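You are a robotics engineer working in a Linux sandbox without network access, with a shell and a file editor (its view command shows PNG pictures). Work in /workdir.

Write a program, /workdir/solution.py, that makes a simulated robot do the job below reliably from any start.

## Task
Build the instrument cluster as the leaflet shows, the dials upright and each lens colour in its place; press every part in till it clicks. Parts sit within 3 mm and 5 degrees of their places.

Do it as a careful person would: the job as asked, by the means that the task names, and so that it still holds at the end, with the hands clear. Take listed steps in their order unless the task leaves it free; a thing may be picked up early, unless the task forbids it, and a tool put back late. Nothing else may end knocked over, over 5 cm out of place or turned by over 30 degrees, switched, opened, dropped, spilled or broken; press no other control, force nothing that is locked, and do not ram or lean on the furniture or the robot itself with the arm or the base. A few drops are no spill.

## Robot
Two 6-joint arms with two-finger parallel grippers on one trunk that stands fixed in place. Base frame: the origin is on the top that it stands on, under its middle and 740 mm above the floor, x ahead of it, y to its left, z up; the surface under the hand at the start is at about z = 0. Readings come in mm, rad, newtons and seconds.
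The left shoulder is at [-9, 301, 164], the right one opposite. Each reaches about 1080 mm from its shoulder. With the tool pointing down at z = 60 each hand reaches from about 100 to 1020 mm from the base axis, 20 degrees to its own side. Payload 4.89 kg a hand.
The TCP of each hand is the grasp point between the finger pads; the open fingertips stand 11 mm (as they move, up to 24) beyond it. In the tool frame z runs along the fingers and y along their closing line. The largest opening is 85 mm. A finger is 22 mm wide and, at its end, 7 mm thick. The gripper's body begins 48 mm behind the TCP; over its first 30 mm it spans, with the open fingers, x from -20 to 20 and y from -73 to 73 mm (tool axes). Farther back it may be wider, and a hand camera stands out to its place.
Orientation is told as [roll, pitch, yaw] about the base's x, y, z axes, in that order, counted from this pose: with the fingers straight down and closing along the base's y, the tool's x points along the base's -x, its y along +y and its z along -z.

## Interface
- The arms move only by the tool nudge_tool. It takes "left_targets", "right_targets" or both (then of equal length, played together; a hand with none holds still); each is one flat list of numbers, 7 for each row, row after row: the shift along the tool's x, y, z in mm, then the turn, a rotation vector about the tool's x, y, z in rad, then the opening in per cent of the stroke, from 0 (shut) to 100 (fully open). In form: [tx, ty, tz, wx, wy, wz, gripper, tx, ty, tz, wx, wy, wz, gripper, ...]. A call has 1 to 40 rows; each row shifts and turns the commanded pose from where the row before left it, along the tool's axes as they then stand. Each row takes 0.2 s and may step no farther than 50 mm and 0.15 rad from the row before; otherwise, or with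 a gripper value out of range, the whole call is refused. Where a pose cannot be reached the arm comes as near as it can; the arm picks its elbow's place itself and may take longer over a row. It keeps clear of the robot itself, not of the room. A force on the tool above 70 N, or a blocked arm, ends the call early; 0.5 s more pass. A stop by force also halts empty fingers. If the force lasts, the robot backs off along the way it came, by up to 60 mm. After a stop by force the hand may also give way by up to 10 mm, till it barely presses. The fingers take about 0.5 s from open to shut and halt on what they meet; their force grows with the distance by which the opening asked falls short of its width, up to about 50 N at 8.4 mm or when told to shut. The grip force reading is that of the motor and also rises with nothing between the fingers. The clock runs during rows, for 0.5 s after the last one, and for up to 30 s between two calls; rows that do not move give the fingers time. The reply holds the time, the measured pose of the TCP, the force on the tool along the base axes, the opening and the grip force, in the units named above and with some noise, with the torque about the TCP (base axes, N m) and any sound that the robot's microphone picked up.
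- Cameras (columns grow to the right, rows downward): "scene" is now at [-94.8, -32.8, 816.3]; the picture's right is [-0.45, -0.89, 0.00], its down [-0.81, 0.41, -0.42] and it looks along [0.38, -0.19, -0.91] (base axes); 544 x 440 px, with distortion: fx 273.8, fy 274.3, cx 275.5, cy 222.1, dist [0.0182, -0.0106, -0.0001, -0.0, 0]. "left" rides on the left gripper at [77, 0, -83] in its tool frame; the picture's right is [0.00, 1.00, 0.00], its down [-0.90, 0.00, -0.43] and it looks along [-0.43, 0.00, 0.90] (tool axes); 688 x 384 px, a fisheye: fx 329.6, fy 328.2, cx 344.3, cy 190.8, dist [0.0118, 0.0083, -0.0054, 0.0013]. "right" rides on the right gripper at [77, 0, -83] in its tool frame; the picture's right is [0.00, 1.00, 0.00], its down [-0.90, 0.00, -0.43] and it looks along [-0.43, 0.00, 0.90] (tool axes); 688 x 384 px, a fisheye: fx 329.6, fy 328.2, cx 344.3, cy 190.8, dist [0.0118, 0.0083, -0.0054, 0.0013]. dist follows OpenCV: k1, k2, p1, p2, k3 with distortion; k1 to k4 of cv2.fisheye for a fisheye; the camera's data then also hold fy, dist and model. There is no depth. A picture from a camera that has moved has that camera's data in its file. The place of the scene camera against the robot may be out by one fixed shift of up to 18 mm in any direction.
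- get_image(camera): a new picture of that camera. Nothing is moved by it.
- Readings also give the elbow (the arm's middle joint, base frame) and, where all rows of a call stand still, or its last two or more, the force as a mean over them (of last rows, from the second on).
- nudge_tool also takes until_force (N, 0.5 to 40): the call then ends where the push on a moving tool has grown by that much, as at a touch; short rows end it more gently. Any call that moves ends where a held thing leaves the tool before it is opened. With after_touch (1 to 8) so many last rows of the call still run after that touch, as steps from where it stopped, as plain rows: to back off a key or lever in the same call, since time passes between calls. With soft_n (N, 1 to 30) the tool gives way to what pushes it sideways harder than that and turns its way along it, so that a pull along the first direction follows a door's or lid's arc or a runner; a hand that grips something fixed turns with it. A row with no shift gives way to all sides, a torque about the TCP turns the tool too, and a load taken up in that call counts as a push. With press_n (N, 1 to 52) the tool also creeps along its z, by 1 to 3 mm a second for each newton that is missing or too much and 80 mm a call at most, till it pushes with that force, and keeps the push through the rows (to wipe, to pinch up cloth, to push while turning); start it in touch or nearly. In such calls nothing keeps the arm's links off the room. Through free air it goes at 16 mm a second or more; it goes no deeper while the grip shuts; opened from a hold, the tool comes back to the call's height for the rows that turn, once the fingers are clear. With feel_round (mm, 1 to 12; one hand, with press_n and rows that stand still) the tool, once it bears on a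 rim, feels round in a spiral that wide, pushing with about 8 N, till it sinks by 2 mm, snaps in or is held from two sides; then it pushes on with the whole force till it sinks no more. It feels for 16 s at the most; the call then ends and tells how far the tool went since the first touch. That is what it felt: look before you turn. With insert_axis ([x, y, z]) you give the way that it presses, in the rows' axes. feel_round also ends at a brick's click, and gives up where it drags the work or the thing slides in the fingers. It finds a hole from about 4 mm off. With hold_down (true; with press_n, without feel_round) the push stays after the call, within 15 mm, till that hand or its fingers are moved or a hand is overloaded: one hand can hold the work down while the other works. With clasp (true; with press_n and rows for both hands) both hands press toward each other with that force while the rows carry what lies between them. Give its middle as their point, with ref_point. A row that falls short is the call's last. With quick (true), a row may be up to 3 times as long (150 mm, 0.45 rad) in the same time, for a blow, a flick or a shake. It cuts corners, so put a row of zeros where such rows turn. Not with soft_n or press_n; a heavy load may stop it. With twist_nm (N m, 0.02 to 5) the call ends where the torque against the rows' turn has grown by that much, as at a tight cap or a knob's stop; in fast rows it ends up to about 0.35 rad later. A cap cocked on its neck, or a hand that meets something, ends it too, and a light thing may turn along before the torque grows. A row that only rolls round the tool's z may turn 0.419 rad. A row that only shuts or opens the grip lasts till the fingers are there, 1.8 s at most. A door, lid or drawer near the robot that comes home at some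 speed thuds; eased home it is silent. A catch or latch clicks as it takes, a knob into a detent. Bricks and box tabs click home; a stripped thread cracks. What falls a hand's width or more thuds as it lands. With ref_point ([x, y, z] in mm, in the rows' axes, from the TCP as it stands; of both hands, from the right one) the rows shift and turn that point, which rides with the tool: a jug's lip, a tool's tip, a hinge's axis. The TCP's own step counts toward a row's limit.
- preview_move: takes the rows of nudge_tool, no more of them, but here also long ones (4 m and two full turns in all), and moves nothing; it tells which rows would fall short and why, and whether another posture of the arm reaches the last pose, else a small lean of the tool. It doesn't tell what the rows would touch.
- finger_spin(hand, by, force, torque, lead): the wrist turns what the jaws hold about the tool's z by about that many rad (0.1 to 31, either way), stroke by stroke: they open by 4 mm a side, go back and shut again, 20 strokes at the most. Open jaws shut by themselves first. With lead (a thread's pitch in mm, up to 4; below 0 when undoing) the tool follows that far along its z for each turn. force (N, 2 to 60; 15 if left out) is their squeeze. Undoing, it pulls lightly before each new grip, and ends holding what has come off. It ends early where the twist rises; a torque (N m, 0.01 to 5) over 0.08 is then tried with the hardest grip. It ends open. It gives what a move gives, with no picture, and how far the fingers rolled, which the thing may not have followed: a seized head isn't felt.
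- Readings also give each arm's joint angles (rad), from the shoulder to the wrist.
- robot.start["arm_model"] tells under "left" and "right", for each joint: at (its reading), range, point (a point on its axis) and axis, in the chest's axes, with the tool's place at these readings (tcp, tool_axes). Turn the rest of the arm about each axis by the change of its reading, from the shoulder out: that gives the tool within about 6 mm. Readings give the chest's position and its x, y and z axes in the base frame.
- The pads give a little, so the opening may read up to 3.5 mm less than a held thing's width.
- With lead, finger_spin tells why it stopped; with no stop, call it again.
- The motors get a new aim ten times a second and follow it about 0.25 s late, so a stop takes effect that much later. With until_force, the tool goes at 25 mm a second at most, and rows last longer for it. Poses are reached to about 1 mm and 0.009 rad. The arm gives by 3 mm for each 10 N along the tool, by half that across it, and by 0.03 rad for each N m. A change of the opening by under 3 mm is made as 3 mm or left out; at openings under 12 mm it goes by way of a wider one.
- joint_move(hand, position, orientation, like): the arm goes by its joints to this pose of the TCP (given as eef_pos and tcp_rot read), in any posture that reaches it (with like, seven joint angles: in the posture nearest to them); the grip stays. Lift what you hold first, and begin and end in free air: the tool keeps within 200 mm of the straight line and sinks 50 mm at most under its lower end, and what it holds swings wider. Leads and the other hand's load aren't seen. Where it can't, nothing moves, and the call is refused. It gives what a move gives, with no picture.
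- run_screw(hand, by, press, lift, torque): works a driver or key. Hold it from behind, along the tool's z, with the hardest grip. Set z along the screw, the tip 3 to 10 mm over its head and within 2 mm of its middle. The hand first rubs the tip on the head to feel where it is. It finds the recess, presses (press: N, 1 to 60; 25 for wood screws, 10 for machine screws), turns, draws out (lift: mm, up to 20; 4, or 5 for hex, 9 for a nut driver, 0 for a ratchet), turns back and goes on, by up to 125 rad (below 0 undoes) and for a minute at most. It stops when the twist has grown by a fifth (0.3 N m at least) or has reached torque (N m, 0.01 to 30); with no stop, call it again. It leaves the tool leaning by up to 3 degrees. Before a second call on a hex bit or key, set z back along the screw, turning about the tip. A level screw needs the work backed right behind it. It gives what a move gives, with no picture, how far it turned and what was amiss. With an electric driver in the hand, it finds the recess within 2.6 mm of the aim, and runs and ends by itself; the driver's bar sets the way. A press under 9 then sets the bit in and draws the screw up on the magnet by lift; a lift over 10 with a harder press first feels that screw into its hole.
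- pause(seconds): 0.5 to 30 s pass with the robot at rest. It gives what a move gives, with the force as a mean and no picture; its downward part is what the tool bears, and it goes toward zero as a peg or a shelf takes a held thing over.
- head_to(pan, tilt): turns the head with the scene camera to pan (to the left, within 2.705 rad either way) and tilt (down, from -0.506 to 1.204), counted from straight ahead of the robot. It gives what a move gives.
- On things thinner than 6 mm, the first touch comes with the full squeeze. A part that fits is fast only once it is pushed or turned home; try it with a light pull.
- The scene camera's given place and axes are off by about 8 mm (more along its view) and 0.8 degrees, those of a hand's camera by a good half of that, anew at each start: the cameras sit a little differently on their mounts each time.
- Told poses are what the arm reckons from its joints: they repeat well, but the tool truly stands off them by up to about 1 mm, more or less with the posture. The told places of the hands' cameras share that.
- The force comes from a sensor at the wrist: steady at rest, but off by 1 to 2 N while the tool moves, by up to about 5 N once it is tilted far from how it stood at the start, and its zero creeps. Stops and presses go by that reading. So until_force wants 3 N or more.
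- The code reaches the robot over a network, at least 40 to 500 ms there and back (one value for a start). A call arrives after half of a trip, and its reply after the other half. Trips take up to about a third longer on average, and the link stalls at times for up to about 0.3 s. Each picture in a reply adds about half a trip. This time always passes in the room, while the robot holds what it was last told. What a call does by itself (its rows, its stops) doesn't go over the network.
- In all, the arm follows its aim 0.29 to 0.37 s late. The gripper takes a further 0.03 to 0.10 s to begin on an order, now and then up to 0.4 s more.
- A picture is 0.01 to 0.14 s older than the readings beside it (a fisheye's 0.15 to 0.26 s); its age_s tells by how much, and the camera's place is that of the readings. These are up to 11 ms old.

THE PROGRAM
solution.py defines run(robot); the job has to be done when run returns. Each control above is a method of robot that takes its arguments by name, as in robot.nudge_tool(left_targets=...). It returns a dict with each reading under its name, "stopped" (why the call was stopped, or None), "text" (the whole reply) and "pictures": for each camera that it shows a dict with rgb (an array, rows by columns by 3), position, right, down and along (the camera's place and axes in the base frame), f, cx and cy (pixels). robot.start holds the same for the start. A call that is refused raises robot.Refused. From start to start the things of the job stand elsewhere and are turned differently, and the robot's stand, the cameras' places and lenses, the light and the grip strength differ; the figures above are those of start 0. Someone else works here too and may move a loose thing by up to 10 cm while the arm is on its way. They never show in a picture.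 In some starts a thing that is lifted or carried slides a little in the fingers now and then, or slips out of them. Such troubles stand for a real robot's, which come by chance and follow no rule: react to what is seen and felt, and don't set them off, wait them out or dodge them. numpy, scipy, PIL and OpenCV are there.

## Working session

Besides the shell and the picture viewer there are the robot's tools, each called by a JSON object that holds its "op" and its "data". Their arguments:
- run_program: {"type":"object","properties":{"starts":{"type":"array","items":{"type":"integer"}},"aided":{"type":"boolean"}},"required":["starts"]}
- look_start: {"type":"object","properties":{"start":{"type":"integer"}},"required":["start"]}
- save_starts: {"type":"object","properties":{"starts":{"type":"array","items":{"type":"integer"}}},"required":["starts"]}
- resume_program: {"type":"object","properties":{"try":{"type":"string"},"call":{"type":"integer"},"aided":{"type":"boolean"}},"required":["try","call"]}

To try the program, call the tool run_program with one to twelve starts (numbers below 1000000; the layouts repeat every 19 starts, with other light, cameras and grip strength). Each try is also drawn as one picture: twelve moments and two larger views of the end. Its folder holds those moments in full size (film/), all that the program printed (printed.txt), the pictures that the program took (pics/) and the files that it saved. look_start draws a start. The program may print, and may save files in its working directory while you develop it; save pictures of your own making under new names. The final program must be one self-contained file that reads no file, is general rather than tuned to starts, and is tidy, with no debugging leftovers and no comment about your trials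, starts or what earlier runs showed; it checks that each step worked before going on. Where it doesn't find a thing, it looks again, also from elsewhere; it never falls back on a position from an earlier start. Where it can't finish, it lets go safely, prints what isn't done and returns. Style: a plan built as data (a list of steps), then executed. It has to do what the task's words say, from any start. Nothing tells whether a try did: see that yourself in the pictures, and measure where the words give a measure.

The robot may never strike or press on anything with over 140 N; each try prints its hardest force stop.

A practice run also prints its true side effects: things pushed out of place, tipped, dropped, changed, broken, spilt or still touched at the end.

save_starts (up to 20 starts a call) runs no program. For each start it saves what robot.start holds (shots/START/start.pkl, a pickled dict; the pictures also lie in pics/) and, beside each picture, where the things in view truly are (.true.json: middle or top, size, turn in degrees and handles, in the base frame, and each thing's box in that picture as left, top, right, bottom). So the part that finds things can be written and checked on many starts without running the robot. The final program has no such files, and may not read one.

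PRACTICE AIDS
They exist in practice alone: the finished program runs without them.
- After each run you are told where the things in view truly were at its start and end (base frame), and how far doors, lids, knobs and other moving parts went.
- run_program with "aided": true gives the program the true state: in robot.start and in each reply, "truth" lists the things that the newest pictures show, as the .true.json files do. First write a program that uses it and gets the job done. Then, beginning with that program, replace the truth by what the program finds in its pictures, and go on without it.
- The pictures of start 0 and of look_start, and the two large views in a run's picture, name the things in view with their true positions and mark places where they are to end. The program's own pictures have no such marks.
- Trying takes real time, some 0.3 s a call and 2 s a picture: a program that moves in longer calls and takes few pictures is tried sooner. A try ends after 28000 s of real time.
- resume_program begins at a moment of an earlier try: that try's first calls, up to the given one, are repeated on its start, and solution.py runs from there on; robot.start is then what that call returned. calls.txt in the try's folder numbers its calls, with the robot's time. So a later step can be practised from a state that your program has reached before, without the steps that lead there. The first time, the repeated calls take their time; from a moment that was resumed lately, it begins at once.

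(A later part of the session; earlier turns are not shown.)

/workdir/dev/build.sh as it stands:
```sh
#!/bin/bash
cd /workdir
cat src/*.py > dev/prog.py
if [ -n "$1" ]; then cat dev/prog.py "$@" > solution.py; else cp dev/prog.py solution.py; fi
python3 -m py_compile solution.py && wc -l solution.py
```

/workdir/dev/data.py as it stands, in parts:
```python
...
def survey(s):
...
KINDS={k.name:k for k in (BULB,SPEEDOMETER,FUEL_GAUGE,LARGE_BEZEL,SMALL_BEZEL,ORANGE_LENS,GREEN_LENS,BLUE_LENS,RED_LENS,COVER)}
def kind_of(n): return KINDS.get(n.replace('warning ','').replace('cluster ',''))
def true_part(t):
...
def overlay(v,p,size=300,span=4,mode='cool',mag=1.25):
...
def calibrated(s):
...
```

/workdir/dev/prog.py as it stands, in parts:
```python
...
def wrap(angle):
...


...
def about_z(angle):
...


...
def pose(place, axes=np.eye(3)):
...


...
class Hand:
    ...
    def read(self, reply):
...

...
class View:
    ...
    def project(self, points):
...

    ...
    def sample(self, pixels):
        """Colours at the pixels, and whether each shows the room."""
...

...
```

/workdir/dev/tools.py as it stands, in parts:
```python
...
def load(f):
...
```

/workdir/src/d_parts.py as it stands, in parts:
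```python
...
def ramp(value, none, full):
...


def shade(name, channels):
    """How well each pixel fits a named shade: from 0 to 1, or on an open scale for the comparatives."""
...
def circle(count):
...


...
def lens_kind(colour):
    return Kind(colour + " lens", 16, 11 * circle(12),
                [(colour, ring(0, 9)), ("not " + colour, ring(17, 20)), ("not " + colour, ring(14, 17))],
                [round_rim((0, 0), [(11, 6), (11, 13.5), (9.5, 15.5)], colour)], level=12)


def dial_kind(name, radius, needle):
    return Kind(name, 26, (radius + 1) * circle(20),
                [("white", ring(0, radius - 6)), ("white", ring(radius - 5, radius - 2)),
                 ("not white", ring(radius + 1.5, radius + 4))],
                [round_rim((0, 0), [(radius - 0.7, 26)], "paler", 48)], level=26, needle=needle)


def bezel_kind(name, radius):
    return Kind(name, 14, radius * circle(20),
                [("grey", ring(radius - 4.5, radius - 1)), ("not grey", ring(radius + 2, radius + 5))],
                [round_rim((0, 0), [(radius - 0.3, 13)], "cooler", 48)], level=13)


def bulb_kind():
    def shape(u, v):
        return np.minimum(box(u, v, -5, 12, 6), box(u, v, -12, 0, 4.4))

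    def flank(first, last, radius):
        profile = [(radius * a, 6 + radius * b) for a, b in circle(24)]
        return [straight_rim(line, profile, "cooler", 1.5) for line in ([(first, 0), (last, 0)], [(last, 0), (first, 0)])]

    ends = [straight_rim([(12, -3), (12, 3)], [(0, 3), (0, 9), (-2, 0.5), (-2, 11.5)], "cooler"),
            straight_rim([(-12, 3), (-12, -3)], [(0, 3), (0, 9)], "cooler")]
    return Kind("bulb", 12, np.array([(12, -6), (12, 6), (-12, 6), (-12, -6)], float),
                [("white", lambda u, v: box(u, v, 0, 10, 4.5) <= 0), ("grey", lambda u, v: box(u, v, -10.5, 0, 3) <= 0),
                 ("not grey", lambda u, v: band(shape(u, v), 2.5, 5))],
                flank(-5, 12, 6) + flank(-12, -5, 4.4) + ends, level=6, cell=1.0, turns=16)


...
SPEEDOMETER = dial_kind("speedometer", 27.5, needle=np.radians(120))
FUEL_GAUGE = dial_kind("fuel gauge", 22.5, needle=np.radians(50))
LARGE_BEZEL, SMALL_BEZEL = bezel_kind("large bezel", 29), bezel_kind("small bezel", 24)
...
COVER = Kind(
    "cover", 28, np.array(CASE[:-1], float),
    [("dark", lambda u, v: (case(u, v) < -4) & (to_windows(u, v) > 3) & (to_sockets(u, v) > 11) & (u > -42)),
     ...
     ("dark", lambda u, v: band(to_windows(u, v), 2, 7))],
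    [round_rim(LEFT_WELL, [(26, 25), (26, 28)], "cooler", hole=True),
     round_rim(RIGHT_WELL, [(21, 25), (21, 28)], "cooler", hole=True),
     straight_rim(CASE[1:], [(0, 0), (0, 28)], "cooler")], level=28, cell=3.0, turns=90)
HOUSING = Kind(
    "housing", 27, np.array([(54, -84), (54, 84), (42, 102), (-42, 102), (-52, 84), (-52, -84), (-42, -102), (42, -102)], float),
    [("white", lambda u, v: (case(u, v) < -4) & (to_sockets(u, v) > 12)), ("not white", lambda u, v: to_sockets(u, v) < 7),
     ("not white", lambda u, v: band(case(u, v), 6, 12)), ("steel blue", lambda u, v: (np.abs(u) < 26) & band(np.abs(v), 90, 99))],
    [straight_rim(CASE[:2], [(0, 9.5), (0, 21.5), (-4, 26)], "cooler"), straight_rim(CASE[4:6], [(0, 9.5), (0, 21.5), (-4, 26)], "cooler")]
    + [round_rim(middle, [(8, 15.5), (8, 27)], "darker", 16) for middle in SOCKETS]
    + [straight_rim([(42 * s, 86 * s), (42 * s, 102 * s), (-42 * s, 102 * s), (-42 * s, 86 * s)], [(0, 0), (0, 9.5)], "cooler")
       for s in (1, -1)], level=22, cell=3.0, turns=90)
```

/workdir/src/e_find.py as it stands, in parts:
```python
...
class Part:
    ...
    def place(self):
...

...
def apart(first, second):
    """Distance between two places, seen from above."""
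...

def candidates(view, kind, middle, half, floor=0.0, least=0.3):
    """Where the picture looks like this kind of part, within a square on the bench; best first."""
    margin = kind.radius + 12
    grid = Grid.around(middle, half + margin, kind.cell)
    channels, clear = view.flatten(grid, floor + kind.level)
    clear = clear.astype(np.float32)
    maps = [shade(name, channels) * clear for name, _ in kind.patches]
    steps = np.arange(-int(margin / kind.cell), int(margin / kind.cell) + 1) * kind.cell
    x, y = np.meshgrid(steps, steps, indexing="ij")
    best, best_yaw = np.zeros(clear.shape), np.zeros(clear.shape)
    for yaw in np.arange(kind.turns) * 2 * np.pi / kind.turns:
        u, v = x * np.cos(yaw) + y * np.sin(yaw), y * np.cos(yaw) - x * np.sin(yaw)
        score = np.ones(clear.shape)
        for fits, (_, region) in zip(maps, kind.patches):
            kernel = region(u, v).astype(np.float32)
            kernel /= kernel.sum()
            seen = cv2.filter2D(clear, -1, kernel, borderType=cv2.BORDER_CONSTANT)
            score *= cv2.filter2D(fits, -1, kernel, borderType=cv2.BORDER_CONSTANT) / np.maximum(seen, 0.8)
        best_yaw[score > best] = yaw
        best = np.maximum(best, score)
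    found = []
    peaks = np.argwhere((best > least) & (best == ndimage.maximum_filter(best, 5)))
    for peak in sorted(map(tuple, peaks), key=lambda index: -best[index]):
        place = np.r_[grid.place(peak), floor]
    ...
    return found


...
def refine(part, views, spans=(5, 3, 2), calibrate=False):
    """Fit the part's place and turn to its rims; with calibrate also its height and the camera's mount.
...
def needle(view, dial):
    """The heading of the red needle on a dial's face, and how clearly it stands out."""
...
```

```bash
cd /workdir
python3 - <<'E'
s=open('src/d_parts.py').read()
s=s.replace("[(11, 6), (11, 13.5), (9.5, 15.5)]","[(11, 5.5), (11, 12), (9.5, 15)]").replace("[(radius - 0.7, 26)]","[(radius + 0.4, 25.3)]").replace("[(radius - 0.3, 13)]","[(radius + 0.1, 11.5)]")
s=s.replace('"cover", 28,','"cover", 26,').replace("[(26, 25), (26, 28)]","[(25.7, 24.5)]").replace("[(21, 25), (21, 28)]","[(20.7, 24.5)]").replace('[(0, 0), (0, 28)], "cooler")], level=28, cell=3.0, turns=90','[(0, 0), (-0.6, 24.5)], "cooler")], level=25, cell=4.0, turns=72')
s=s.replace("[(0, 9.5), (0, 21.5), (-4, 26)]","[(0.5, 9.2), (0.5, 21.7), (-4, 26)]").replace("[(8, 15.5), (8, 27)]","[(7.85, 15.6), (7.85, 26.7)]").replace('[(0, 0), (0, 9.5)]','[(-0.3, 0), (-0.3, 9.2)]').replace("level=22, cell=3.0, turns=90","level=22, cell=3.0, turns=72")
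s=s.replace("needle=np.radians(50)","needle=np.radians(60)").replace("level=6, cell=1.0","level=6, cell=1.2")
open('src/d_parts.py','w').write(s)
s=open('src/e_find.py').read()
s=s.replace('''    clear = clear.astype(np.float32)
    maps = [shade(name, channels) * clear for name, _ in kind.patches]
''','''    maps = [np.where(clear, shade(name, channels), 0.5).astype(np.float32) for name, _ in kind.patches]
''').replace('''            kernel /= kernel.sum()
            seen = cv2.filter2D(clear, -1, kernel, borderType=cv2.BORDER_CONSTANT)
            score *= cv2.filter2D(fits, -1, kernel, borderType=cv2.BORDER_CONSTANT) / np.maximum(seen, 0.8)
''','''            score *= cv2.filter2D(fits, -1, kernel / kernel.sum())
''')
s+='''def recognise(view, kind, middle, half, floor):
    """The parts of a kind that lie on the bench within a square, exactly placed; best first."""
    parts = []
    for part in candidates(view, kind, middle, half, floor)[:8]:
        part.score *= refine(part, [view])
        around, clear = view.sample(view.project(part.place + (circle(48) * (kind.radius + 10)) @ np.eye(2, 3))[None])
        on_bench = shade("bench", around[clear]).sum() > 0.3 * clear.sum()
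        if kind.needle:
            angle, redness = needle(view, part)
            part.frame = pose(part.place, about_z(angle - kind.needle))
            part.score *= ramp(redness, 0.02, 0.05)
        if on_bench and part.score > 0.25:
            parts.append(part)
    return sorted(parts, key=lambda part: -part.score)


'''
open('src/e_find.py','w').write(s)
E
dev/build.sh; cd dev; python3 p5.py | grep -E "speedo|fuel|cover|orange|large"; cat > p9.py <<'E'
from data import *
import time
from multiprocessing import Pool
cv2.setNumThreads(1)
def one(s):
    V,tr=survey(s); t0=time.time()
    c=sorted([p for v in (V[6],V[7]) for p in candidates(v,HOUSING,np.array([320,-280.]),160,least=0.2)],key=lambda p:-p.score); H=c[0]
    refine(H,V,(8,5)); sh=refine(H,V,(6,4,3,2),True); t1=time.time()
    out=[]
    for i,v in enumerate(V):
        for k in KINDS.values():
            for p in recognise(v,k,v.place+[40,0,0],230,H.place[2]): out.append((k.name,i,p.place,p.yaw,p.score,apart(p.place,v.place)))
    return s,H.place,H.score,sh,t1-t0,time.time()-t1,out,tr
if __name__=='__main__':
    R=Pool(2).map(one,range(19,38)); pickle.dump(R,open('det.pkl','wb'))
E
time python3 p9.py; cat > p10.py <<'E'
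from data import *
for s,Hp,hs,sh,t1,t2,out,tr in pickle.load(open('det.pkl','rb')):
    T=[true_part(t) for t in tr if kind_of(t['name'])]; best={id(t):[] for t in T}; fp=[]
    for n,i,p,yaw,sc,d in out:
        m=[t for t in T if t.kind.name==n and apart(t.place,p)<9]
        if m: best[id(m[0])].append((sc,apart(m[0].place,p),abs(wrap(yaw-m[0].yaw))*(n in('bulb','cover','speedometer','fuel gauge'))))
        else:
            o=min(T,key=lambda t:apart(t.place,p)); fp.append((n,round(sc,2),'on '+o.kind.name if apart(o.place,p)<25 else p[:2].round().tolist()))
    weak=[(t.kind.name,t.place[:2].round().tolist(),np.round(max(best[id(t)] or [0]),2).tolist()) for t in T if not best[id(t)] or max(best[id(t)])[0]<0.7 or max(best[id(t)])[1]>4 or max(best[id(t)])[2]>0.25]
    fb=[f for f in fp if not('bezel' in f[0] and f[2] in('on speedometer','on fuel gauge'))]
    print(s,Hp.round(),'%.2f %.2f %.0fs %.0fs'%(hs,sh,t1,t2),len(T),'weak',weak,'FP',[(a,float(b),c) for a,b,c in fb])
E
python3 p10.py
```

```text
648 solution.py
 speedometer 0.94 1.00 [-0.8 -0.8] 124.1 0.27 | 0.90 1.00 [-0.2 -0.7] 122.9 0.39 | 0.89 1.00 [-0.7 -0.3] 124.5 0.26 | 
  fuel gauge 0.94 1.00 [ 0.2 -1. ] 64.9 0.28 | 0.91 1.00 [ 0.1 -0.8] 64.2 0.37 | 0.97 1.00 [-0.  -0.5] 65.6 0.26 | 
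       cover 1.00 0.74 [ 0.4 -0.3] -0.5 | 0.89 0.75 [ 0.4 -0.5] -0.4 | 0.92 0.79 [ 0.7 -0.3] -0.4 | 
 large bezel 1.00 0.90 [-0.5 -0.8]  | 1.00 0.96 [-0.2 -0.5]  | 1.00 0.73 [-0.6 -0.5]  | 
 orange lens 0.92 0.64 [1.1 0.2]  | 0.97 0.92 [0.6 0.1]  | 0.86 0.61 [0.9 0.4]  | 
 speedometer 0.93 1.00 [ 1.3 -0.4] 125.3 0.30 | 0.87 1.00 [ 1.3 -0.5] 125.6 0.40 | 0.93 1.00 [ 1.3 -0.4] 125.1 0.24 | 
  fuel gauge 0.97 1.00 [1.2 0.7] 65.8 0.19 | 0.95 1.00 [1.4 1. ] 66.7 0.32 | 0.94 1.00 [1.6 0.7] 66.2 0.19 | 
       cover 0.90 0.81 [ 0.1 -1.4] 0.0 | 
 large bezel 0.99 0.94 [ 0.7 -0.4]  | 0.99 0.88 [ 0.9 -0.5]  | 0.98 0.96 [ 0.8 -0.3]  | 
 orange lens 0.91 0.94 [ 0.4 -0.1]  | 0.94 0.72 [0.2 0.3]  | 0.90 0.81 [ 0.4 -0.4]  | 
 speedometer 0.97 1.00 [0.  0.3] 125.7 0.21 | 0.94 1.00 [0.1 0.5] 127.0 0.28 | 0.93 1.00 [0.2 0.2] 125.5 0.23 | 
  fuel gauge 0.97 1.00 [0.5 0. ] 66.4 0.19 | 0.95 1.00 [0.8 0.3] 66.3 0.26 | 0.98 1.00 [0.7 0.2] 66.4 0.21 | 
       cover 0.83 0.72 [ 0.9 -0.2] 0.0 | 
 large bezel 1.00 1.00 [-0.3 -0.3]  | 1.00 0.98 [-0.2  0. ]  | 1.00 1.00 [0.1 0.2]  | 
 orange lens 0.95 0.67 [ 0.5 -0.4]  | 1.00 0.81 [-0.1  0.4]  | 0.91 0.53 [0.5 1.1]  | 
19 [ 248. -205.    2.] 0.53 0.87 2s 11s 15 weak [('bulb', [368.0, 99.0], 0), ('bulb', [354.0, -319.0], 0), ('bulb', [412.0, -371.0], 0), ('bulb', [448.0, -488.0], 0), ('bulb', [399.0, -438.0], 0), ('speedometer', [101.0, -220.0], 0), ('fuel gauge', [253.0, -47.0], 0), ('cover', [223.0, -412.0], 0), ('large bezel', [138.0, -1.0], 0), ('small bezel', [372.0, -30.0], 0), ('orange lens', [189.0, -70.0], 0), ('green lens', [381.0, -257.0], 0), ('blue lens', [369.0, -201.0], 0), ('red lens', [350.0, -465.0], 0), ('orange lens', [59.0, -290.0], 0)] FP [('bulb', 1.0, [314.0, -319.0]), ('bulb', 0.99, [359.0, -438.0]), ('bulb', 0.92, [372.0, -372.0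]), ('bulb', 0.89, [408.0, -488.0]), ('bulb', 0.29, [621.0, -344.0]), ('bulb', 0.28, [450.0, -344.0]), ('green lens', 0.85, [341.0, -257.0]), ('red lens', 0.97, [309.0, -465.0]), ('bulb', 1.0, [314.0, -319.0]), ('bulb', 1.0, [359.0, -438.0]), ('bulb', 0.86, [370.0, -373.0]), ('bulb', 0.27, [450.0, -345.0]), ('large bezel', 0.27, [552.0, -410.0]), ('small bezel', 0.71, [332.0, -31.0]), ('green lens', 0.85, [341.0, -257.0]), ('blue lens', 0.91, [329.0, -201.0]), ('red lens', 0.92, [309.0, -464.0]), ('bulb', 0.78, [326.0, 100.0]), ('bulb', 0.28, [424.0, 185.0]), ('bulb', 0.28, [430.0, 54.0]), ('small bezel', 0.72, [332.0, -30.0]), ('blue lens', 0.76, [329.0, -200.0]), ('bulb', 0.92, [327.0, 98.0]), ('bulb', 0.55, [219.0, 126.0]), ('bulb', 0.49, [222.0, 186.0]), ('bulb', 0.29, [430.0, 54.0]), ('speedometer', 0.65, [61.0, -219.0]), ('fuel gauge', 0.98, [213.0, -47.0]), ('large bezel', 0.91, [98.0, -2.0]), ('small bezel', 1.0, [214.0, -49.0]), ('small bezel', 0.94, [331.0, -30.0]), ('small bezel', 0.38, [345.0, -138.0]), ('orange lens', 0.58, [148.0, -70.0]), ('blue lens', 0.69, [329.0, -200.0]), ('bulb', 1.0, [329.0, 98.0]), ('bulb', 0.37, [210.0, 125.0]), ('speedometer', 0.98, [61.0, -219.0]), ('fuel gauge', 0.98, [213.0, -47.0]), ('large bezel', 1.0, [98.0, -1.0]), ('large bezel', 1.0, [60.0, -229.0]), ('small bezel', 1.0, [219.0, -49.0]), ('small bezel', 0.9, [331.0, -30.0]), ('orange lens', 0.51, [150.0, -70.0]), ('bulb', 0.88, [315.0, -320.0]), ('bulb', 0.31, [95.0, 24.0]), ('bulb', 0.26, [75.0, 0.0]), ('bulb', 0.25, 'on speedometer'), ('speedometer', 0.98, [61.0, -220.0]), ('large bezel', 1.0, [61.0, -221.0]), ('large bezel', 1.0, [98.0, -2.0]), ('orange lens', 0.66, [19.0, -290.0]), ('orange lens', 0.53, [148.0, -72.0]), ('bulb', 1.0, [314.0, -320.0]), ('bulb', 0.53, [74.0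, -229.0]), ('bulb', 0.52, [74.0, -206.0]), ('bulb', 0.28, [457.0, -353.0]), ('fuel gauge', 0.99, [213.0, -48.0]), ('large bezel', 0.45, [56.0, -219.0]), ('small bezel', 1.0, [213.0, -39.0]), ('small bezel', 0.9, [332.0, -31.0]), ('small bezel', 0.38, [61.0, -217.0]), ('orange lens', 0.66, [149.0, -70.0]), ('green lens', 1.0, [341.0, -257.0]), ('blue lens', 0.99, [329.0, -201.0]), ('red lens', 0.91, [309.0, -465.0]), ('cover', 0.51, [183.0, -412.0]), ('bulb', 1.0, [408.0, -488.0]), ('bulb', 0.99, [359.0, -439.0]), ('bulb', 0.91, [314.0, -319.0]), ('bulb', 0.62, [372.0, -370.0]), ('bulb', 0.44, [270.0, -592.0]), ('bulb', 0.33, [234.0, -582.0]), ('bulb', 0.3, [457.0, -352.0]), ('green lens', 0.98, [341.0, -257.0]), ('red lens', 0.98, [309.0, -465.0]), ('cover', 0.77, [183.0, -412.0]), ('red lens', 0.99, [309.0, -465.0]), ('cover', 0.33, [182.0, -411.0])]
20 [ 280. -330.   40.] 0.71 0.84 1s 11s 15 weak [('bulb', [372.0, -549.0], 0), ('bulb', [137.0, -163.0], 0), ('bulb', [178.0, -226.0], 0), ('bulb', [222.0, -374.0], 0), ('bulb', [131.0, -326.0], 0), ('speedometer', [219.0, -160.0], 0), ('fuel gauge', [342.0, -259.0], 0), ('cover', [107.0, -566.0], 0), ('large bezel', [338.0, -163.0], 0), ('small bezel', [387.0, -409.0], 0), ('orange lens', [124.0, -281.0], 0), ('green lens', [345.0, -588.0], 0), ('blue lens', [268.0, -647.0], 0), ('red lens', [397.0, -659.0], 0), ('orange lens', [421.0, -545.0], 0)] FP [('bulb', 1.0, [364.0, -474.0]), ('bulb', 0.27, [311.0, -168.0]), ('bulb', 0.26, [458.0, -542.0]), ('fuel gauge', 0.95, 'on large bezel'), ('small bezel', 0.98, 'on large bezel'), ('small bezel', 0.9, [379.0, -334.0]), ('orange lens', 0.58, [413.0, -470.0]), ('green lens', 0.93, [337.0, -513.0]), ('red lens', 0.95, [390.0, -583.0]), ('bulb', 0.29, [457.0, 61.0]), ('bulb', 0.29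, [473.0, -144.0]), ('bulb', 0.25, [360.0, -335.0]), ('fuel gauge', 0.96, 'on large bezel'), ('large bezel', 0.26, [329.0, -88.0]), ('small bezel', 1.0, [379.0, -333.0]), ('small bezel', 0.92, 'on large bezel'), ('bulb', 0.35, [349.0, 120.0]), ('bulb', 0.34, [456.0, 145.0]), ('bulb', 0.34, [328.0, 119.0]), ('bulb', 0.33, [340.0, 132.0]), ('bulb', 0.3, [457.0, 62.0]), ('bulb', 0.28, [473.0, -143.0]), ('large bezel', 1.0, [330.0, -88.0]), ('bulb', 0.97, [128.0, -90.0]), ('bulb', 0.47, [245.0, 128.0]), ('bulb', 0.39, [259.0, 122.0]), ('bulb', 0.38, [331.0, 122.0]), ('bulb', 0.37, [347.0, 129.0]), ('bulb', 0.31, [254.0, 18.0]), ('bulb', 0.29, [455.0, 61.0]), ('speedometer', 0.99, [211.0, -85.0]), ('large bezel', 1.0, [210.0, -93.0]), ('large bezel', 0.92, [329.0, -88.0]), ('large bezel', 0.27, [473.0, 189.0]), ('bulb', 1.0, [169.0, -152.0]), ('bulb', 0.91, [129.0, -90.0]), ('speedometer', 0.7, [211.0, -86.0]), ('large bezel', 0.78, [215.0, -93.0]), ('large bezel', 0.42, [327.0, -87.0]), ('small bezel', 0.42, [328.0, -82.0]), ('bulb', 0.97, [129.0, -88.0]), ('bulb', 0.9, [170.0, -151.0]), ('bulb', 0.9, [123.0, -251.0]), ('bulb', 0.26, 'on large bezel'), ('bulb', 0.25, 'on large bezel'), ('bulb', 0.25, [231.0, -63.0]), ('speedometer', 0.98, [211.0, -86.0]), ('fuel gauge', 0.98, 'on large bezel'), ('large bezel', 1.0, [217.0, -84.0]), ('large bezel', 1.0, [328.0, -88.0]), ('small bezel', 0.98, 'on large bezel'), ('orange lens', 0.86, [116.0, -206.0]), ('bulb', 1.0, [169.0, -151.0]), ('bulb', 0.99, [122.0, -251.0]), ('bulb', 0.78, [127.0, -85.0]), ('bulb', 0.74, [212.0, -301.0]), ('bulb', 0.42, [248.0, 4.0]), ('bulb', 0.28, [472.0, -144.0]), ('bulb', 0.26, 'on large bezel'), ('speedometer', 0.86, [211.0, -86.0]), ('fuel gauge', 0.97, 'on large bezel'), ('large bezel', 0.99, [329.0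, -88.0]), ('large bezel', 0.66, [210.0, -82.0]), ('large bezel', 0.42, [383.0, -331.0]), ('small bezel', 0.98, 'on large bezel'), ('small bezel', 0.44, [379.0, -334.0]), ('orange lens', 0.58, [117.0, -206.0]), ('bulb', 1.0, [364.0, -474.0]), ('bulb', 0.76, [121.0, -248.0]), ('bulb', 0.54, [214.0, -299.0]), ('fuel gauge', 0.99, 'on large bezel'), ('small bezel', 1.0, [378.0, -334.0]), ('small bezel', 1.0, 'on large bezel'), ('orange lens', 0.6, [411.0, -469.0]), ('green lens', 0.91, [337.0, -513.0]), ('blue lens', 0.75, [260.0, -572.0]), ('bulb', 0.97, [364.0, -474.0]), ('bulb', 0.5, [216.0, -298.0]), ('bulb', 0.3, [170.0, -720.0]), ('bulb', 0.26, [32.0, -713.0]), ('bulb', 0.26, [251.0, -673.0]), ('bulb', 0.26, [116.0, -674.0]), ('green lens', 1.0, [336.0, -514.0]), ('blue lens', 0.91, [260.0, -573.0]), ('red lens', 0.74, [389.0, -583.0]), ('cover', 0.74, [100.0, -491.0])]
21 [ 345. -263. -109.] 0.45 0.84 2s 11s 15 weak [('bulb', [472.0, -354.0], 0), ('bulb', [422.0, -107.0], 0), ('bulb', [420.0, -185.0], 0), ('bulb', [398.0, -23.0], 0), ('bulb', [279.0, -321.0], 0), ('speedometer', [195.0, -91.0], 0), ('fuel gauge', [490.0, 24.0], 0), ('cover', [253.0, -459.0], 0), ('large bezel', [250.0, 8.0], 0), ('small bezel', [324.0, -96.0], [0.74, 8.54, 0.0]), ('orange lens', [423.0, -241.0], 0), ('green lens', [477.0, -296.0], 0), ('blue lens', [157.0, -214.0], 0), ('red lens', [508.0, -504.0], 0), ('orange lens', [435.0, -403.0], [0.5, 8.47, 0.0])] FP [('bulb', 1.0, 'on bulb'), ('bulb', 0.3, 'on bulb'), ('bulb', 0.3, [546.0, -460.0]), ('bulb', 0.29, [368.0, -651.0]), ('bulb', 0.28, [313.0, -607.0]), ('bulb', 0.28, [383.0, -606.0]), ('orange lens', 0.44, 'on orange lens'), ('green lens', 0.89, 'on green lens'), ('red lens', 0.99, 'on red lens'), ('bulb', 1.0, 'on bulb'), ('bulb',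 1.0, 'on bulb'), ('bulb', 0.99, 'on bulb'), ('bulb', 0.26, [538.0, -455.0]), ('large bezel', 0.27, 'on small bezel'), ('small bezel', 0.59, 'on small bezel'), ('orange lens', 0.43, 'on orange lens'), ('green lens', 0.93, 'on green lens'), ('bulb', 1.0, 'on bulb'), ('bulb', 0.86, 'on bulb'), ('bulb', 0.8, 'on bulb'), ('bulb', 0.55, [326.0, 71.0]), ('bulb', 0.45, [319.0, 130.0]), ('bulb', 0.42, [416.0, 191.0]), ('bulb', 0.37, [394.0, 191.0]), ('bulb', 0.33, [408.0, 181.0]), ('fuel gauge', 0.96, 'on fuel gauge'), ('small bezel', 1.0, 'on small bezel'), ('orange lens', 0.53, 'on orange lens'), ('bulb', 0.72, 'on bulb'), ('bulb', 0.54, [316.0, 131.0]), ('bulb', 0.51, [312.0, 72.0]), ('bulb', 0.5, 'on bulb'), ('bulb', 0.46, [310.0, 196.0]), ('bulb', 0.43, [397.0, 191.0]), ('bulb', 0.25, [511.0, 38.0]), ('speedometer', 0.99, 'on speedometer'), ('fuel gauge', 0.7, 'on fuel gauge'), ('large bezel', 1.0, 'on large bezel'), ('small bezel', 0.32, [411.0, 183.0]), ('small bezel', 0.26, [396.0, -144.0]), ('blue lens', 0.6, 'on blue lens'), ('bulb', 0.33, 'on small bezel'), ('bulb', 0.28, [312.0, 72.0]), ('speedometer', 0.9, 'on speedometer'), ('large bezel', 0.94, 'on large bezel'), ('small bezel', 0.25, [272.0, -155.0]), ('blue lens', 0.66, 'on blue lens'), ('bulb', 0.41, [-25.0, -256.0]), ('bulb', 0.34, 'on small bezel'), ('bulb', 0.31, 'on large bezel'), ('bulb', 0.27, 'on speedometer'), ('speedometer', 0.67, 'on speedometer'), ('large bezel', 0.48, 'on large bezel'), ('large bezel', 0.31, [-32.0, -276.0]), ('small bezel', 0.68, 'on small bezel'), ('small bezel', 0.26, [-30.0, -272.0]), ('small bezel', 0.26, 'on large bezel'), ('blue lens', 0.51, 'on blue lens'), ('bulb', 0.97, 'on bulb'), ('bulb', 0.78, 'on bulb'), ('bulb', 0.43, 'on bulb'), ('speedometer', 0.6, 'on speedometer'),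 ('small bezel', 0.74, 'on small bezel'), ('small bezel', 0.32, [393.0, -395.0]), ('orange lens', 0.63, 'on orange lens'), ('green lens', 1.0, 'on green lens'), ('blue lens', 0.41, 'on blue lens'), ('cover', 0.44, 'on cover'), ('bulb', 1.0, 'on bulb'), ('bulb', 0.69, 'on bulb'), ('bulb', 0.41, [333.0, -650.0]), ('bulb', 0.31, [197.0, -650.0]), ('bulb', 0.27, [317.0, -685.0]), ('bulb', 0.26, [243.0, -682.0]), ('red lens', 0.98, 'on red lens'), ('cover', 0.74, 'on cover'), ('bulb', 0.28, [199.0, -640.0]), ('large bezel', 0.25, [257.0, -400.0]), ('small bezel', 0.25, [256.0, -394.0]), ('cover', 0.55, 'on cover')]
22 [ 292. -223.    0.] 0.54 0.91 2s 11s 15 weak [('bulb', [271.0, -221.0], 0), ('bulb', [181.0, -126.0], 0), ('bulb', [313.0, -121.0], 0), ('bulb', [272.0, -266.0], 0), ('bulb', [431.0, -140.0], 0), ('speedometer', [228.0, 46.0], 0), ('fuel gauge', [411.0, -64.0], 0), ('cover', [226.0, -469.0], 0), ('large bezel', [326.0, -24.0], 0), ('small bezel', [135.0, -208.0], 0), ('orange lens', [430.0, -207.0], 0), ('green lens', [384.0, -414.0], 0), ('blue lens', [123.0, -290.0], 0), ('red lens', [450.0, -256.0], 0), ('orange lens', [470.0, -380.0], 0)] FP [('bulb', 0.3, [484.0, -443.0]), ('bulb', 0.25, [276.0, -612.0]), ('large bezel', 0.39, [230.0, -430.0]), ('small bezel', 0.37, [235.0, -429.0]), ('orange lens', 0.53, [424.0, -349.0]), ('green lens', 0.93, [338.0, -382.0]), ('red lens', 0.93, [404.0, -224.0]), ('bulb', 0.98, [266.0, -89.0]), ('bulb', 0.94, [385.0, -108.0]), ('bulb', 0.26, [479.0, -38.0]), ('bulb', 0.25, [477.0, -438.0]), ('fuel gauge', 0.97, [365.0, -33.0]), ('large bezel', 0.9, [280.0, 8.0]), ('small bezel', 1.0, [365.0, -25.0]), ('orange lens', 0.69, [385.0, -175.0]), ('orange lens', 0.59, [423.0, -349.0]), ('green lens', 0.96, [338.0, -383.0]), ('red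 lens', 0.97, [404.0, -224.0]), ('bulb', 0.94, [385.0, -109.0]), ('bulb', 0.86, [264.0, -91.0]), ('bulb', 0.61, [641.0, 160.0]), ('bulb', 0.49, [260.0, 229.0]), ('bulb', 0.48, [271.0, 109.0]), ('bulb', 0.45, [350.0, 221.0]), ('bulb', 0.4, [266.0, 169.0]), ('bulb', 0.34, [355.0, 240.0]), ('fuel gauge', 0.97, [365.0, -33.0]), ('large bezel', 0.77, [280.0, 8.0]), ('small bezel', 0.99, [365.0, -35.0]), ('orange lens', 0.71, [383.0, -176.0]), ('bulb', 1.0, [266.0, -89.0]), ('bulb', 0.93, [224.0, -189.0]), ('bulb', 0.8, [136.0, -94.0]), ('bulb', 0.63, [320.0, 173.0]), ('bulb', 0.52, [257.0, 233.0]), ('bulb', 0.45, [261.0, 111.0]), ('bulb', 0.4, [345.0, 232.0]), ('bulb', 0.38, [267.0, 170.0]), ('speedometer', 0.98, [182.0, 78.0]), ('fuel gauge', 0.98, [365.0, -33.0]), ('large bezel', 1.0, [182.0, 80.0]), ('large bezel', 1.0, [280.0, 8.0]), ('small bezel', 1.0, [373.0, -36.0]), ('small bezel', 1.0, [88.0, -175.0]), ('bulb', 1.0, [136.0, -94.0]), ('bulb', 1.0, [267.0, -89.0]), ('bulb', 0.94, [225.0, -189.0]), ('bulb', 0.63, [200.0, 162.0]), ('bulb', 0.56, 'on bulb'), ('bulb', 0.48, [259.0, 113.0]), ('bulb', 0.33, [79.0, -164.0]), ('bulb', 0.31, [106.0, -184.0]), ('speedometer', 0.98, [182.0, 78.0]), ('large bezel', 1.0, [187.0, 80.0]), ('large bezel', 0.99, [279.0, 8.0]), ('large bezel', 0.29, [272.0, 221.0]), ('small bezel', 1.0, [89.0, -176.0]), ('small bezel', 0.43, [270.0, 226.0]), ('small bezel', 0.29, 'on bulb'), ('bulb', 0.98, [268.0, -89.0]), ('bulb', 0.93, [136.0, -94.0]), ('bulb', 0.92, [225.0, -189.0]), ('bulb', 0.84, [226.0, -235.0]), ('bulb', 0.61, [170.0, -29.0]), ('bulb', 0.35, [169.0, -308.0]), ('bulb', 0.26, [91.0, -158.0]), ('small bezel', 1.0, [88.0, -176.0]), ('small bezel', 0.26, [185.0, -305.0]), ('blue lens', 0.91, [77.0, -259.0]), ('bulb', 0.99, [385.0, -108.0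]), ('bulb', 0.99, [267.0, -89.0]), ('bulb', 0.83, [134.0, -94.0]), ('bulb', 0.82, [225.0, -189.0]), ('bulb', 0.75, [226.0, -234.0]), ('bulb', 0.26, [359.0, -15.0]), ('bulb', 0.26, [373.0, -4.0]), ('large bezel', 1.0, [280.0, 8.0]), ('large bezel', 0.33, [377.0, -28.0]), ('small bezel', 0.77, [89.0, -176.0]), ('small bezel', 0.43, [373.0, -24.0]), ('orange lens', 0.54, [383.0, -176.0]), ('orange lens', 0.42, [425.0, -348.0]), ('blue lens', 0.64, [75.0, -259.0]), ('red lens', 1.0, [403.0, -224.0]), ('cover', 0.49, [180.0, -439.0]), ('bulb', 0.53, [225.0, -234.0]), ('bulb', 0.4, [317.0, -601.0]), ('bulb', 0.38, [280.0, -612.0]), ('orange lens', 0.44, [422.0, -350.0]), ('green lens', 1.0, [338.0, -383.0]), ('cover', 0.68, [179.0, -438.0]), ('cover', 0.62, [179.0, -437.0])]
< truncated lines 21-31 >
...9.0, -65.0]), ('small bezel', 0.86, [54.0, 118.0]), ('bulb', 0.28, [179.0, 35.0]), ('bulb', 0.27, [340.0, -261.0]), ('bulb', 0.26, [217.0, -20.0]), ('speedometer', 0.99, [152.0, 28.0]), ('large bezel', 1.0, [154.0, 36.0]), ('large bezel', 1.0, [93.0, -225.0]), ('large bezel', 0.25, [250.0, -18.0]), ('bulb', 0.98, [407.0, -297.0]), ('bulb', 0.94, 'on green lens'), ('bulb', 0.42, [342.0, -258.0]), ('bulb', 0.32, [380.0, -44.0]), ('small bezel', 0.28, [383.0, -359.0]), ('orange lens', 0.94, [352.0, -325.0]), ('green lens', 1.0, [437.0, -200.0]), ('blue lens', 0.68, [375.0, -169.0]), ('cover', 0.6, [235.0, -360.0]), ('bulb', 0.45, 'on green lens'), ('bulb', 0.4, [342.0, -257.0]), ('bulb', 0.35, [314.0, -559.0]), ('bulb', 0.3, [477.0, -385.0]), ('bulb', 0.29, [278.0, -549.0]), ('bulb', 0.26, [331.0, -516.0]), ('large bezel', 0.36, [401.0, -299.0]), ('orange lens', 0.66, [352.0, -326.0]), ('orange lens', 0.56, [441.0, -450.0]), ('red lens', 1.0, [411.0, -386.0]), ('cover', 0.59, [235.0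, -360.0]), ('bulb', 0.27, [318.0, -549.0]), ('bulb', 0.26, [332.0, -513.0]), ('bulb', 0.26, [55.0, -746.0]), ('red lens', 0.62, [410.0, -387.0]), ('cover', 0.29, [235.0, -360.0])]
34 [ 367. -224.  -72.] 0.49 0.91 2s 11s 15 weak [('bulb', [276.0, 25.0], 0), ('bulb', [246.0, -165.0], 0), ('bulb', [271.0, -323.0], 0), ('bulb', [94.0, -166.0], 0), ('bulb', [386.0, -379.0], 0), ('speedometer', [268.0, -46.0], 0), ('fuel gauge', [69.0, -97.0], 0), ('cover', [254.0, -468.0], 0), ('large bezel', [386.0, -102.0], 0), ('small bezel', [399.0, -9.0], 0), ('orange lens', [169.0, -122.0], 0), ('green lens', [140.0, -295.0], 0), ('blue lens', [180.0, -232.0], 0), ('red lens', [453.0, -384.0], 0), ('orange lens', [436.0, -163.0], 0)] FP [('bulb', 0.99, [415.0, -349.0]), ('bulb', 0.3, [547.0, -455.0]), ('red lens', 0.94, [482.0, -353.0]), ('bulb', 0.94, [415.0, -349.0]), ('bulb', 0.43, [601.0, -28.0]), ('bulb', 0.28, [304.0, -20.0]), ('speedometer', 0.45, [298.0, -16.0]), ('large bezel', 0.56, [291.0, -7.0]), ('large bezel', 0.31, [415.0, -73.0]), ('small bezel', 0.25, [297.0, -7.0]), ('orange lens', 0.72, [464.0, -132.0]), ('red lens', 1.0, [482.0, -354.0]), ('bulb', 0.49, [346.0, 169.0]), ('bulb', 0.49, [348.0, 110.0]), ('bulb', 0.45, [335.0, 230.0]), ('bulb', 0.43, [680.0, 159.0]), ('bulb', 0.41, [425.0, 221.0]), ('bulb', 0.38, [352.0, 237.0]), ('bulb', 0.3, [571.0, -50.0]), ('bulb', 0.29, [544.0, 167.0]), ('large bezel', 0.95, [415.0, -71.0]), ('small bezel', 0.68, [429.0, 22.0]), ('orange lens', 0.55, [464.0, -131.0]), ('bulb', 1.0, [275.0, -134.0]), ('bulb', 1.0, [306.0, 57.0]), ('bulb', 0.61, [123.0, -134.0]), ('bulb', 0.48, [333.0, 234.0]), ('bulb', 0.48, [337.0, 111.0]), ('bulb', 0.45, [336.0, 173.0]), ('bulb', 0.44, [428.0, 239.0]), ('speedometer', 0.97, [298.0, -15.0]), ('large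 bezel', 1.0, [299.0, -17.0]), ('large bezel', 0.61, [414.0, -70.0]), ('small bezel', 0.81, [427.0, 22.0]), ('small bezel', 0.25, [434.0, 221.0]), ('orange lens', 0.86, [198.0, -90.0]), ('blue lens', 0.87, [210.0, -201.0]), ('bulb', 1.0, [123.0, -135.0]), ('bulb', 0.99, [306.0, 57.0]), ('bulb', 0.47, [275.0, -132.0]), ('bulb', 0.36, [334.0, 119.0]), ('bulb', 0.26, [92.0, -52.0]), ('speedometer', 0.96, [298.0, -15.0]), ('fuel gauge', 0.98, [99.0, -65.0]), ('large bezel', 1.0, [304.0, -17.0]), ('large bezel', 0.73, [414.0, -70.0]), ('small bezel', 1.0, [97.0, -69.0]), ('orange lens', 0.94, [198.0, -91.0]), ('blue lens', 0.98, [210.0, -201.0]), ('bulb', 1.0, [123.0, -135.0]), ('bulb', 0.86, [277.0, -133.0]), ('bulb', 0.27, [94.0, -41.0]), ('bulb', 0.27, [116.0, -67.0]), ('fuel gauge', 0.58, [99.0, -67.0]), ('small bezel', 0.65, [98.0, -62.0]), ('orange lens', 0.81, [198.0, -91.0]), ('green lens', 0.96, [169.0, -265.0]), ('blue lens', 0.86, [210.0, -202.0]), ('bulb', 0.94, [275.0, -134.0]), ('bulb', 0.92, [300.0, -292.0]), ('speedometer', 0.99, [297.0, -16.0]), ('large bezel', 1.0, [299.0, -7.0]), ('large bezel', 0.63, [415.0, -72.0]), ('small bezel', 0.37, [415.0, -78.0]), ('orange lens', 0.69, [198.0, -91.0]), ('orange lens', 0.52, [463.0, -133.0]), ('green lens', 0.95, [169.0, -265.0]), ('blue lens', 0.48, [209.0, -201.0]), ('red lens', 0.44, [482.0, -353.0]), ('cover', 0.64, [283.0, -439.0]), ('bulb', 0.99, [415.0, -349.0]), ('bulb', 0.83, [299.0, -292.0]), ('bulb', 0.27, [352.0, -614.0]), ('bulb', 0.26, [254.0, -613.0]), ('green lens', 0.78, [168.0, -265.0]), ('red lens', 0.99, [481.0, -354.0]), ('cover', 0.86, [282.0, -439.0]), ('cover', 0.39, [281.0, -437.0])]
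35 [ 306. -256.   22.] 0.55 0.92 2s 12s 15 weak [('bulb', [413.0, -350.0], 0), ('bulb', [458.0, -346.0], 0), ('bulb', [517.0, -506.0], 0), ('bulb', [80.0, -115.0], 0), ('bulb', [271.0, -127.0], 0), ('speedometer', [200.0, -107.0], 0), ('fuel gauge', [321.0, -78.0], 0), ('cover', [266.0, -466.0], 0), ('large bezel', [457.0, -182.0], 0), ('small bezel', [285.0, 13.0], 0), ('orange lens', [442.0, -399.0], 0), ('green lens', [260.0, -310.0], 0), ('blue lens', [473.0, -247.0], 0), ('red lens', [403.0, -468.0], 0), ('orange lens', [133.0, -290.0], 0)] FP [('bulb', 0.99, [485.0, -507.0]), ('bulb', 0.98, [380.0, -351.0]), ('bulb', 0.92, 'on bulb'), ('bulb', 0.3, [494.0, -452.0]), ('small bezel', 0.26, [253.0, -521.0]), ('orange lens', 0.47, [410.0, -401.0]), ('red lens', 0.95, [370.0, -469.0]), ('bulb', 0.99, [380.0, -351.0]), ('bulb', 0.97, 'on bulb'), ('bulb', 0.25, [503.0, -54.0]), ('fuel gauge', 0.93, [289.0, -80.0]), ('large bezel', 1.0, [424.0, -184.0]), ('small bezel', 1.0, [284.0, -72.0]), ('orange lens', 0.55, [409.0, -399.0]), ('blue lens', 0.64, [439.0, -249.0]), ('red lens', 0.97, [370.0, -469.0]), ('bulb', 0.5, [284.0, 75.0]), ('bulb', 0.47, [275.0, 194.0]), ('bulb', 0.42, [355.0, 197.0]), ('bulb', 0.4, [280.0, 136.0]), ('bulb', 0.39, [375.0, 197.0]), ('bulb', 0.35, [401.0, -185.0]), ('bulb', 0.31, [510.0, -48.0]), ('bulb', 0.29, [483.0, 135.0]), ('fuel gauge', 0.91, [289.0, -79.0]), ('large bezel', 1.0, [424.0, -184.0]), ('large bezel', 0.32, [247.0, 11.0]), ('small bezel', 0.91, [284.0, -82.0]), ('small bezel', 0.49, [253.0, 11.0]), ('blue lens', 0.82, [441.0, -248.0]), ('bulb', 1.0, [238.0, -129.0]), ('bulb', 0.58, [273.0, 77.0]), ('bulb', 0.5, [277.0, 136.0]), ('bulb', 0.45, [270.0, 200.0]), ('bulb', 0.36, [358.0, 200.0]), ('bulb', 0.31, [341.0, 153.0]), ('bulb',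 0.26, [275.0, -83.0]), ('speedometer', 0.99, [167.0, -109.0]), ('fuel gauge', 0.99, [288.0, -80.0]), ('large bezel', 1.0, [166.0, -113.0]), ('small bezel', 1.0, [252.0, 11.0]), ('small bezel', 1.0, [292.0, -83.0]), ('small bezel', 0.33, [356.0, 143.0]), ('bulb', 0.86, [45.0, -118.0]), ('bulb', 0.58, [237.0, -129.0]), ('bulb', 0.28, [236.0, 13.0]), ('bulb', 0.26, 'on speedometer'), ('speedometer', 0.94, [168.0, -108.0]), ('fuel gauge', 0.98, [288.0, -79.0]), ('large bezel', 1.0, [171.0, -113.0]), ('large bezel', 0.31, [287.0, 188.0]), ('small bezel', 1.0, [252.0, 11.0]), ('small bezel', 0.32, [234.0, 130.0]), ('small bezel', 0.28, [283.0, 193.0]), ('small bezel', 0.27, [327.0, -174.0]), ('small bezel', 0.26, [234.0, -151.0]), ('bulb', 0.97, [239.0, -128.0]), ('bulb', 0.88, [47.0, -116.0]), ('bulb', 0.25, 'on fuel gauge'), ('bulb', 0.25, 'on speedometer'), ('speedometer', 0.98, [167.0, -109.0]), ('fuel gauge', 0.69, [288.0, -80.0]), ('large bezel', 0.99, [172.0, -105.0]), ('large bezel', 0.39, [256.0, 7.0]), ('large bezel', 0.29, [297.0, -69.0]), ('small bezel', 0.39, [252.0, 11.0]), ('small bezel', 0.36, [205.0, -58.0]), ('orange lens', 0.84, [100.0, -291.0]), ('green lens', 0.84, [228.0, -311.0]), ('bulb', 1.0, [381.0, -351.0]), ('bulb', 0.99, 'on bulb'), ('bulb', 0.92, [238.0, -127.0]), ('bulb', 0.3, [275.0, -66.0]), ('bulb', 0.29, [143.0, -112.0]), ('speedometer', 0.89, [168.0, -109.0]), ('fuel gauge', 0.99, [288.0, -80.0]), ('large bezel', 0.99, [424.0, -184.0]), ('large bezel', 0.72, [166.0, -103.0]), ('small bezel', 1.0, [292.0, -72.0]), ('small bezel', 0.35, [355.0, -108.0]), ('orange lens', 0.92, [100.0, -292.0]), ('green lens', 0.92, [228.0, -311.0]), ('blue lens', 0.83, [441.0, -248.0]), ('red lens', 0.9, [370.0, -469.0]), ('cover', 0.5, [234.0, -468.0]), ('bulb',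 0.39, [294.0, -645.0]), ('bulb', 0.34, [332.0, -634.0]), ('bulb', 0.27, [193.0, -645.0]), ('bulb', 0.27, [155.0, -644.0]), ('orange lens', 0.46, [408.0, -401.0]), ('green lens', 0.83, [227.0, -311.0]), ('red lens', 1.0, [370.0, -469.0]), ('cover', 0.72, [233.0, -467.0]), ('red lens', 0.95, [369.0, -469.0])]
36 [ 512. -356.  -13.] 0.45 0.85 2s 13s 15 weak [('bulb', [276.0, -70.0], 0), ('bulb', [139.0, -161.0], 0), ('bulb', [307.0, 27.0], 0), ('bulb', [493.0, -475.0], 0), ('bulb', [122.0, -205.0], 0), ('speedometer', [434.0, 81.0], 0), ('fuel gauge', [226.0, 8.0], 0), ('cover', [279.0, -425.0], 0), ('large bezel', [250.0, 99.0], 0), ('small bezel', [48.0, -104.0], 0), ('orange lens', [475.0, -351.0], 0), ('green lens', [427.0, -237.0], 0), ('blue lens', [372.0, -362.0], 0), ('red lens', [77.0, -288.0], 0), ('orange lens', [463.0, -173.0], 0)] FP [('bulb', 0.94, [667.0, -626.0]), ('bulb', 0.3, [692.0, -554.0]), ('bulb', 0.29, [496.0, -743.0]), ('bulb', 0.26, [532.0, -744.0]), ('bulb', 0.25, [863.0, -568.0]), ('bulb', 0.25, [548.0, -777.0]), ('orange lens', 0.59, [649.0, -502.0]), ('blue lens', 0.42, [546.0, -513.0]), ('bulb', 0.93, [668.0, -627.0]), ('bulb', 0.61, [447.0, -221.0]), ('bulb', 0.45, [762.0, -602.0]), ('bulb', 0.26, [692.0, -555.0]), ('orange lens', 0.59, [637.0, -325.0]), ('orange lens', 0.5, [649.0, -502.0]), ('green lens', 0.85, [601.0, -388.0]), ('blue lens', 0.67, [546.0, -514.0]), ('bulb', 1.0, [481.0, -124.0]), ('bulb', 0.41, [488.0, -25.0]), ('bulb', 0.41, [486.0, 37.0]), ('bulb', 0.29, [703.0, -156.0]), ('bulb', 0.29, [688.0, 35.0]), ('bulb', 0.26, [614.0, -87.0]), ('speedometer', 0.98, [608.0, -70.0]), ('large bezel', 1.0, [608.0, -66.0]), ('orange lens', 0.57, [637.0, -322.0]), ('green lens', 0.98, [600.0, -388.0]), ('bulb', 0.99, [296.0, -358.0]),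 ('bulb', 0.99, [312.0, -314.0]), ('bulb', 0.98, [480.0, -124.0]), ('bulb', 0.94, [450.0, -221.0]), ('bulb', 0.55, [480.0, -22.0]), ('bulb', 0.39, [480.0, 39.0]), ('speedometer', 0.95, [607.0, -71.0]), ('fuel gauge', 0.68, [400.0, -143.0]), ('large bezel', 1.0, [423.0, -53.0]), ('large bezel', 0.71, [615.0, -67.0]), ('small bezel', 1.0, [399.0, -143.0]), ('green lens', 0.71, [600.0, -387.0]), ('bulb', 1.0, [312.0, -313.0]), ('bulb', 0.98, [295.0, -357.0]), ('bulb', 0.95, [450.0, -221.0]), ('bulb', 0.78, [480.0, -124.0]), ('bulb', 0.32, [402.0, -55.0]), ('bulb', 0.3, [427.0, -75.0]), ('fuel gauge', 0.99, [399.0, -144.0]), ('large bezel', 0.61, [423.0, -54.0]), ('small bezel', 1.0, [222.0, -255.0]), ('small bezel', 1.0, [404.0, -143.0]), ('bulb', 0.99, [295.0, -357.0]), ('bulb', 0.99, [312.0, -312.0]), ('fuel gauge', 0.99, [400.0, -144.0]), ('small bezel', 0.68, [405.0, -134.0]), ('small bezel', 0.64, [221.0, -255.0]), ('small bezel', 0.32, [134.0, -414.0]), ('red lens', 0.99, [250.0, -440.0]), ('bulb', 0.99, [449.0, -222.0]), ('bulb', 0.95, [312.0, -313.0]), ('bulb', 0.87, [295.0, -356.0]), ('orange lens', 0.47, [646.0, -501.0]), ('orange lens', 0.47, [634.0, -324.0]), ('green lens', 1.0, [600.0, -388.0]), ('cover', 0.36, [453.0, -578.0]), ('bulb', 0.98, [668.0, -627.0]), ('bulb', 0.28, [552.0, -700.0]), ('bulb', 0.26, [362.0, -744.0]), ('bulb', 0.25, [498.0, -744.0]), ('bulb', 0.25, [402.0, -744.0]), ('orange lens', 0.41, [650.0, -504.0]), ('blue lens', 0.5, [546.0, -512.0]), ('cover', 0.61, [453.0, -578.0]), ('bulb', 0.28, [553.0, -698.0]), ('bulb', 0.27, [486.0, -699.0]), ('bulb', 0.26, [276.0, -931.0])]
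37 [ 347. -236.  -23.] 0.75 0.90 2s 12s 15 weak [('bulb', [392.0, -17.0], 0), ('bulb', [373.0, -407.0], 0), ('bulb', [412.0, -284.0], 0), ('bulb', [168.0, -22.0], 0), ('bulb', [416.0, -375.0], 0), ('speedometer', [278.0, -54.0], 0), ('fuel gauge', [152.0, -173.0], 0), ('cover', [247.0, -465.0], 0), ('large bezel', [165.0, -316.0], 0), ('small bezel', [431.0, -106.0], 0), ('orange lens', [454.0, -489.0], 0), ('green lens', [434.0, -220.0], 0), ('blue lens', [112.0, -250.0], 0), ('red lens', [484.0, -381.0], 0), ('orange lens', [463.0, -286.0], 0)] FP [('bulb', 0.97, 'on bulb'), ('bulb', 0.93, 'on bulb'), ('bulb', 0.77, 'on bulb'), ('bulb', 0.29, [539.0, -501.0]), ('orange lens', 0.63, 'on orange lens'), ('orange lens', 0.46, 'on orange lens'), ('red lens', 0.94, 'on red lens'), ('bulb', 1.0, 'on bulb'), ('bulb', 0.99, 'on bulb'), ('bulb', 0.86, 'on bulb'), ('bulb', 0.33, [298.0, -32.0]), ('bulb', 0.3, [551.0, -94.0]), ('speedometer', 0.41, 'on speedometer'), ('large bezel', 0.55, [280.0, -26.0]), ('small bezel', 0.98, 'on small bezel'), ('small bezel', 0.32, [286.0, -28.0]), ('orange lens', 0.5, 'on orange lens'), ('green lens', 0.89, 'on green lens'), ('red lens', 0.95, 'on red lens'), ('bulb', 0.9, 'on bulb'), ('bulb', 0.4, [396.0, 220.0]), ('bulb', 0.4, [404.0, 209.0]), ('bulb', 0.39, [416.0, 218.0]), ('bulb', 0.36, [320.0, 157.0]), ('bulb', 0.33, [316.0, 216.0]), ('bulb', 0.33, [329.0, 103.0]), ('bulb', 0.28, [546.0, -105.0]), ('small bezel', 1.0, 'on small bezel'), ('green lens', 0.95, 'on green lens'), ('bulb', 0.99, 'on bulb'), ('bulb', 0.81, 'on bulb'), ('bulb', 0.64, [523.0, 155.0]), ('bulb', 0.53, [311.0, 221.0]), ('bulb', 0.51, [317.0, 157.0]), ('bulb', 0.46, [388.0, 182.0]), ('bulb', 0.43, [402.0, 225.0]), ('bulb', 0.41, [314.0, 104.0]), ('speedometer', 0.98,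 'on speedometer'), ('fuel gauge', 0.98, 'on fuel gauge'), ('small bezel', 0.7, 'on small bezel'), ('bulb', 1.0, 'on bulb'), ('bulb', 0.72, 'on bulb'), ('bulb', 0.33, [308.0, -18.0]), ('speedometer', 0.97, 'on speedometer'), ('fuel gauge', 0.95, 'on fuel gauge'), ('large bezel', 0.32, [326.0, 206.0]), ('small bezel', 0.29, [322.0, 211.0]), ('bulb', 0.89, 'on bulb'), ('fuel gauge', 0.96, 'on fuel gauge'), ('large bezel', 0.98, 'on large bezel'), ('blue lens', 0.66, 'on blue lens'), ('bulb', 0.72, 'on bulb'), ('bulb', 0.3, [312.0, -26.0]), ('bulb', 0.27, [140.0, -139.0]), ('speedometer', 0.99, 'on speedometer'), ('fuel gauge', 0.95, 'on fuel gauge'), ('large bezel', 1.0, 'on large bezel'), ('large bezel', 1.0, [287.0, -26.0]), ('orange lens', 0.6, 'on orange lens'), ('green lens', 1.0, 'on green lens'), ('red lens', 0.78, 'on red lens'), ('cover', 0.56, 'on cover'), ('bulb', 1.0, 'on bulb'), ('bulb', 0.97, 'on bulb'), ('bulb', 0.3, [336.0, -625.0]), ('large bezel', 0.82, 'on large bezel'), ('orange lens', 0.53, 'on orange lens'), ('red lens', 0.96, 'on red lens'), ('cover', 0.73, 'on cover'), ('bulb', 0.39, [293.0, -668.0]), ('cover', 0.26, 'on cover')]
real	2m14.180s
user	4m13.250s
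sys	0m0.956s
```

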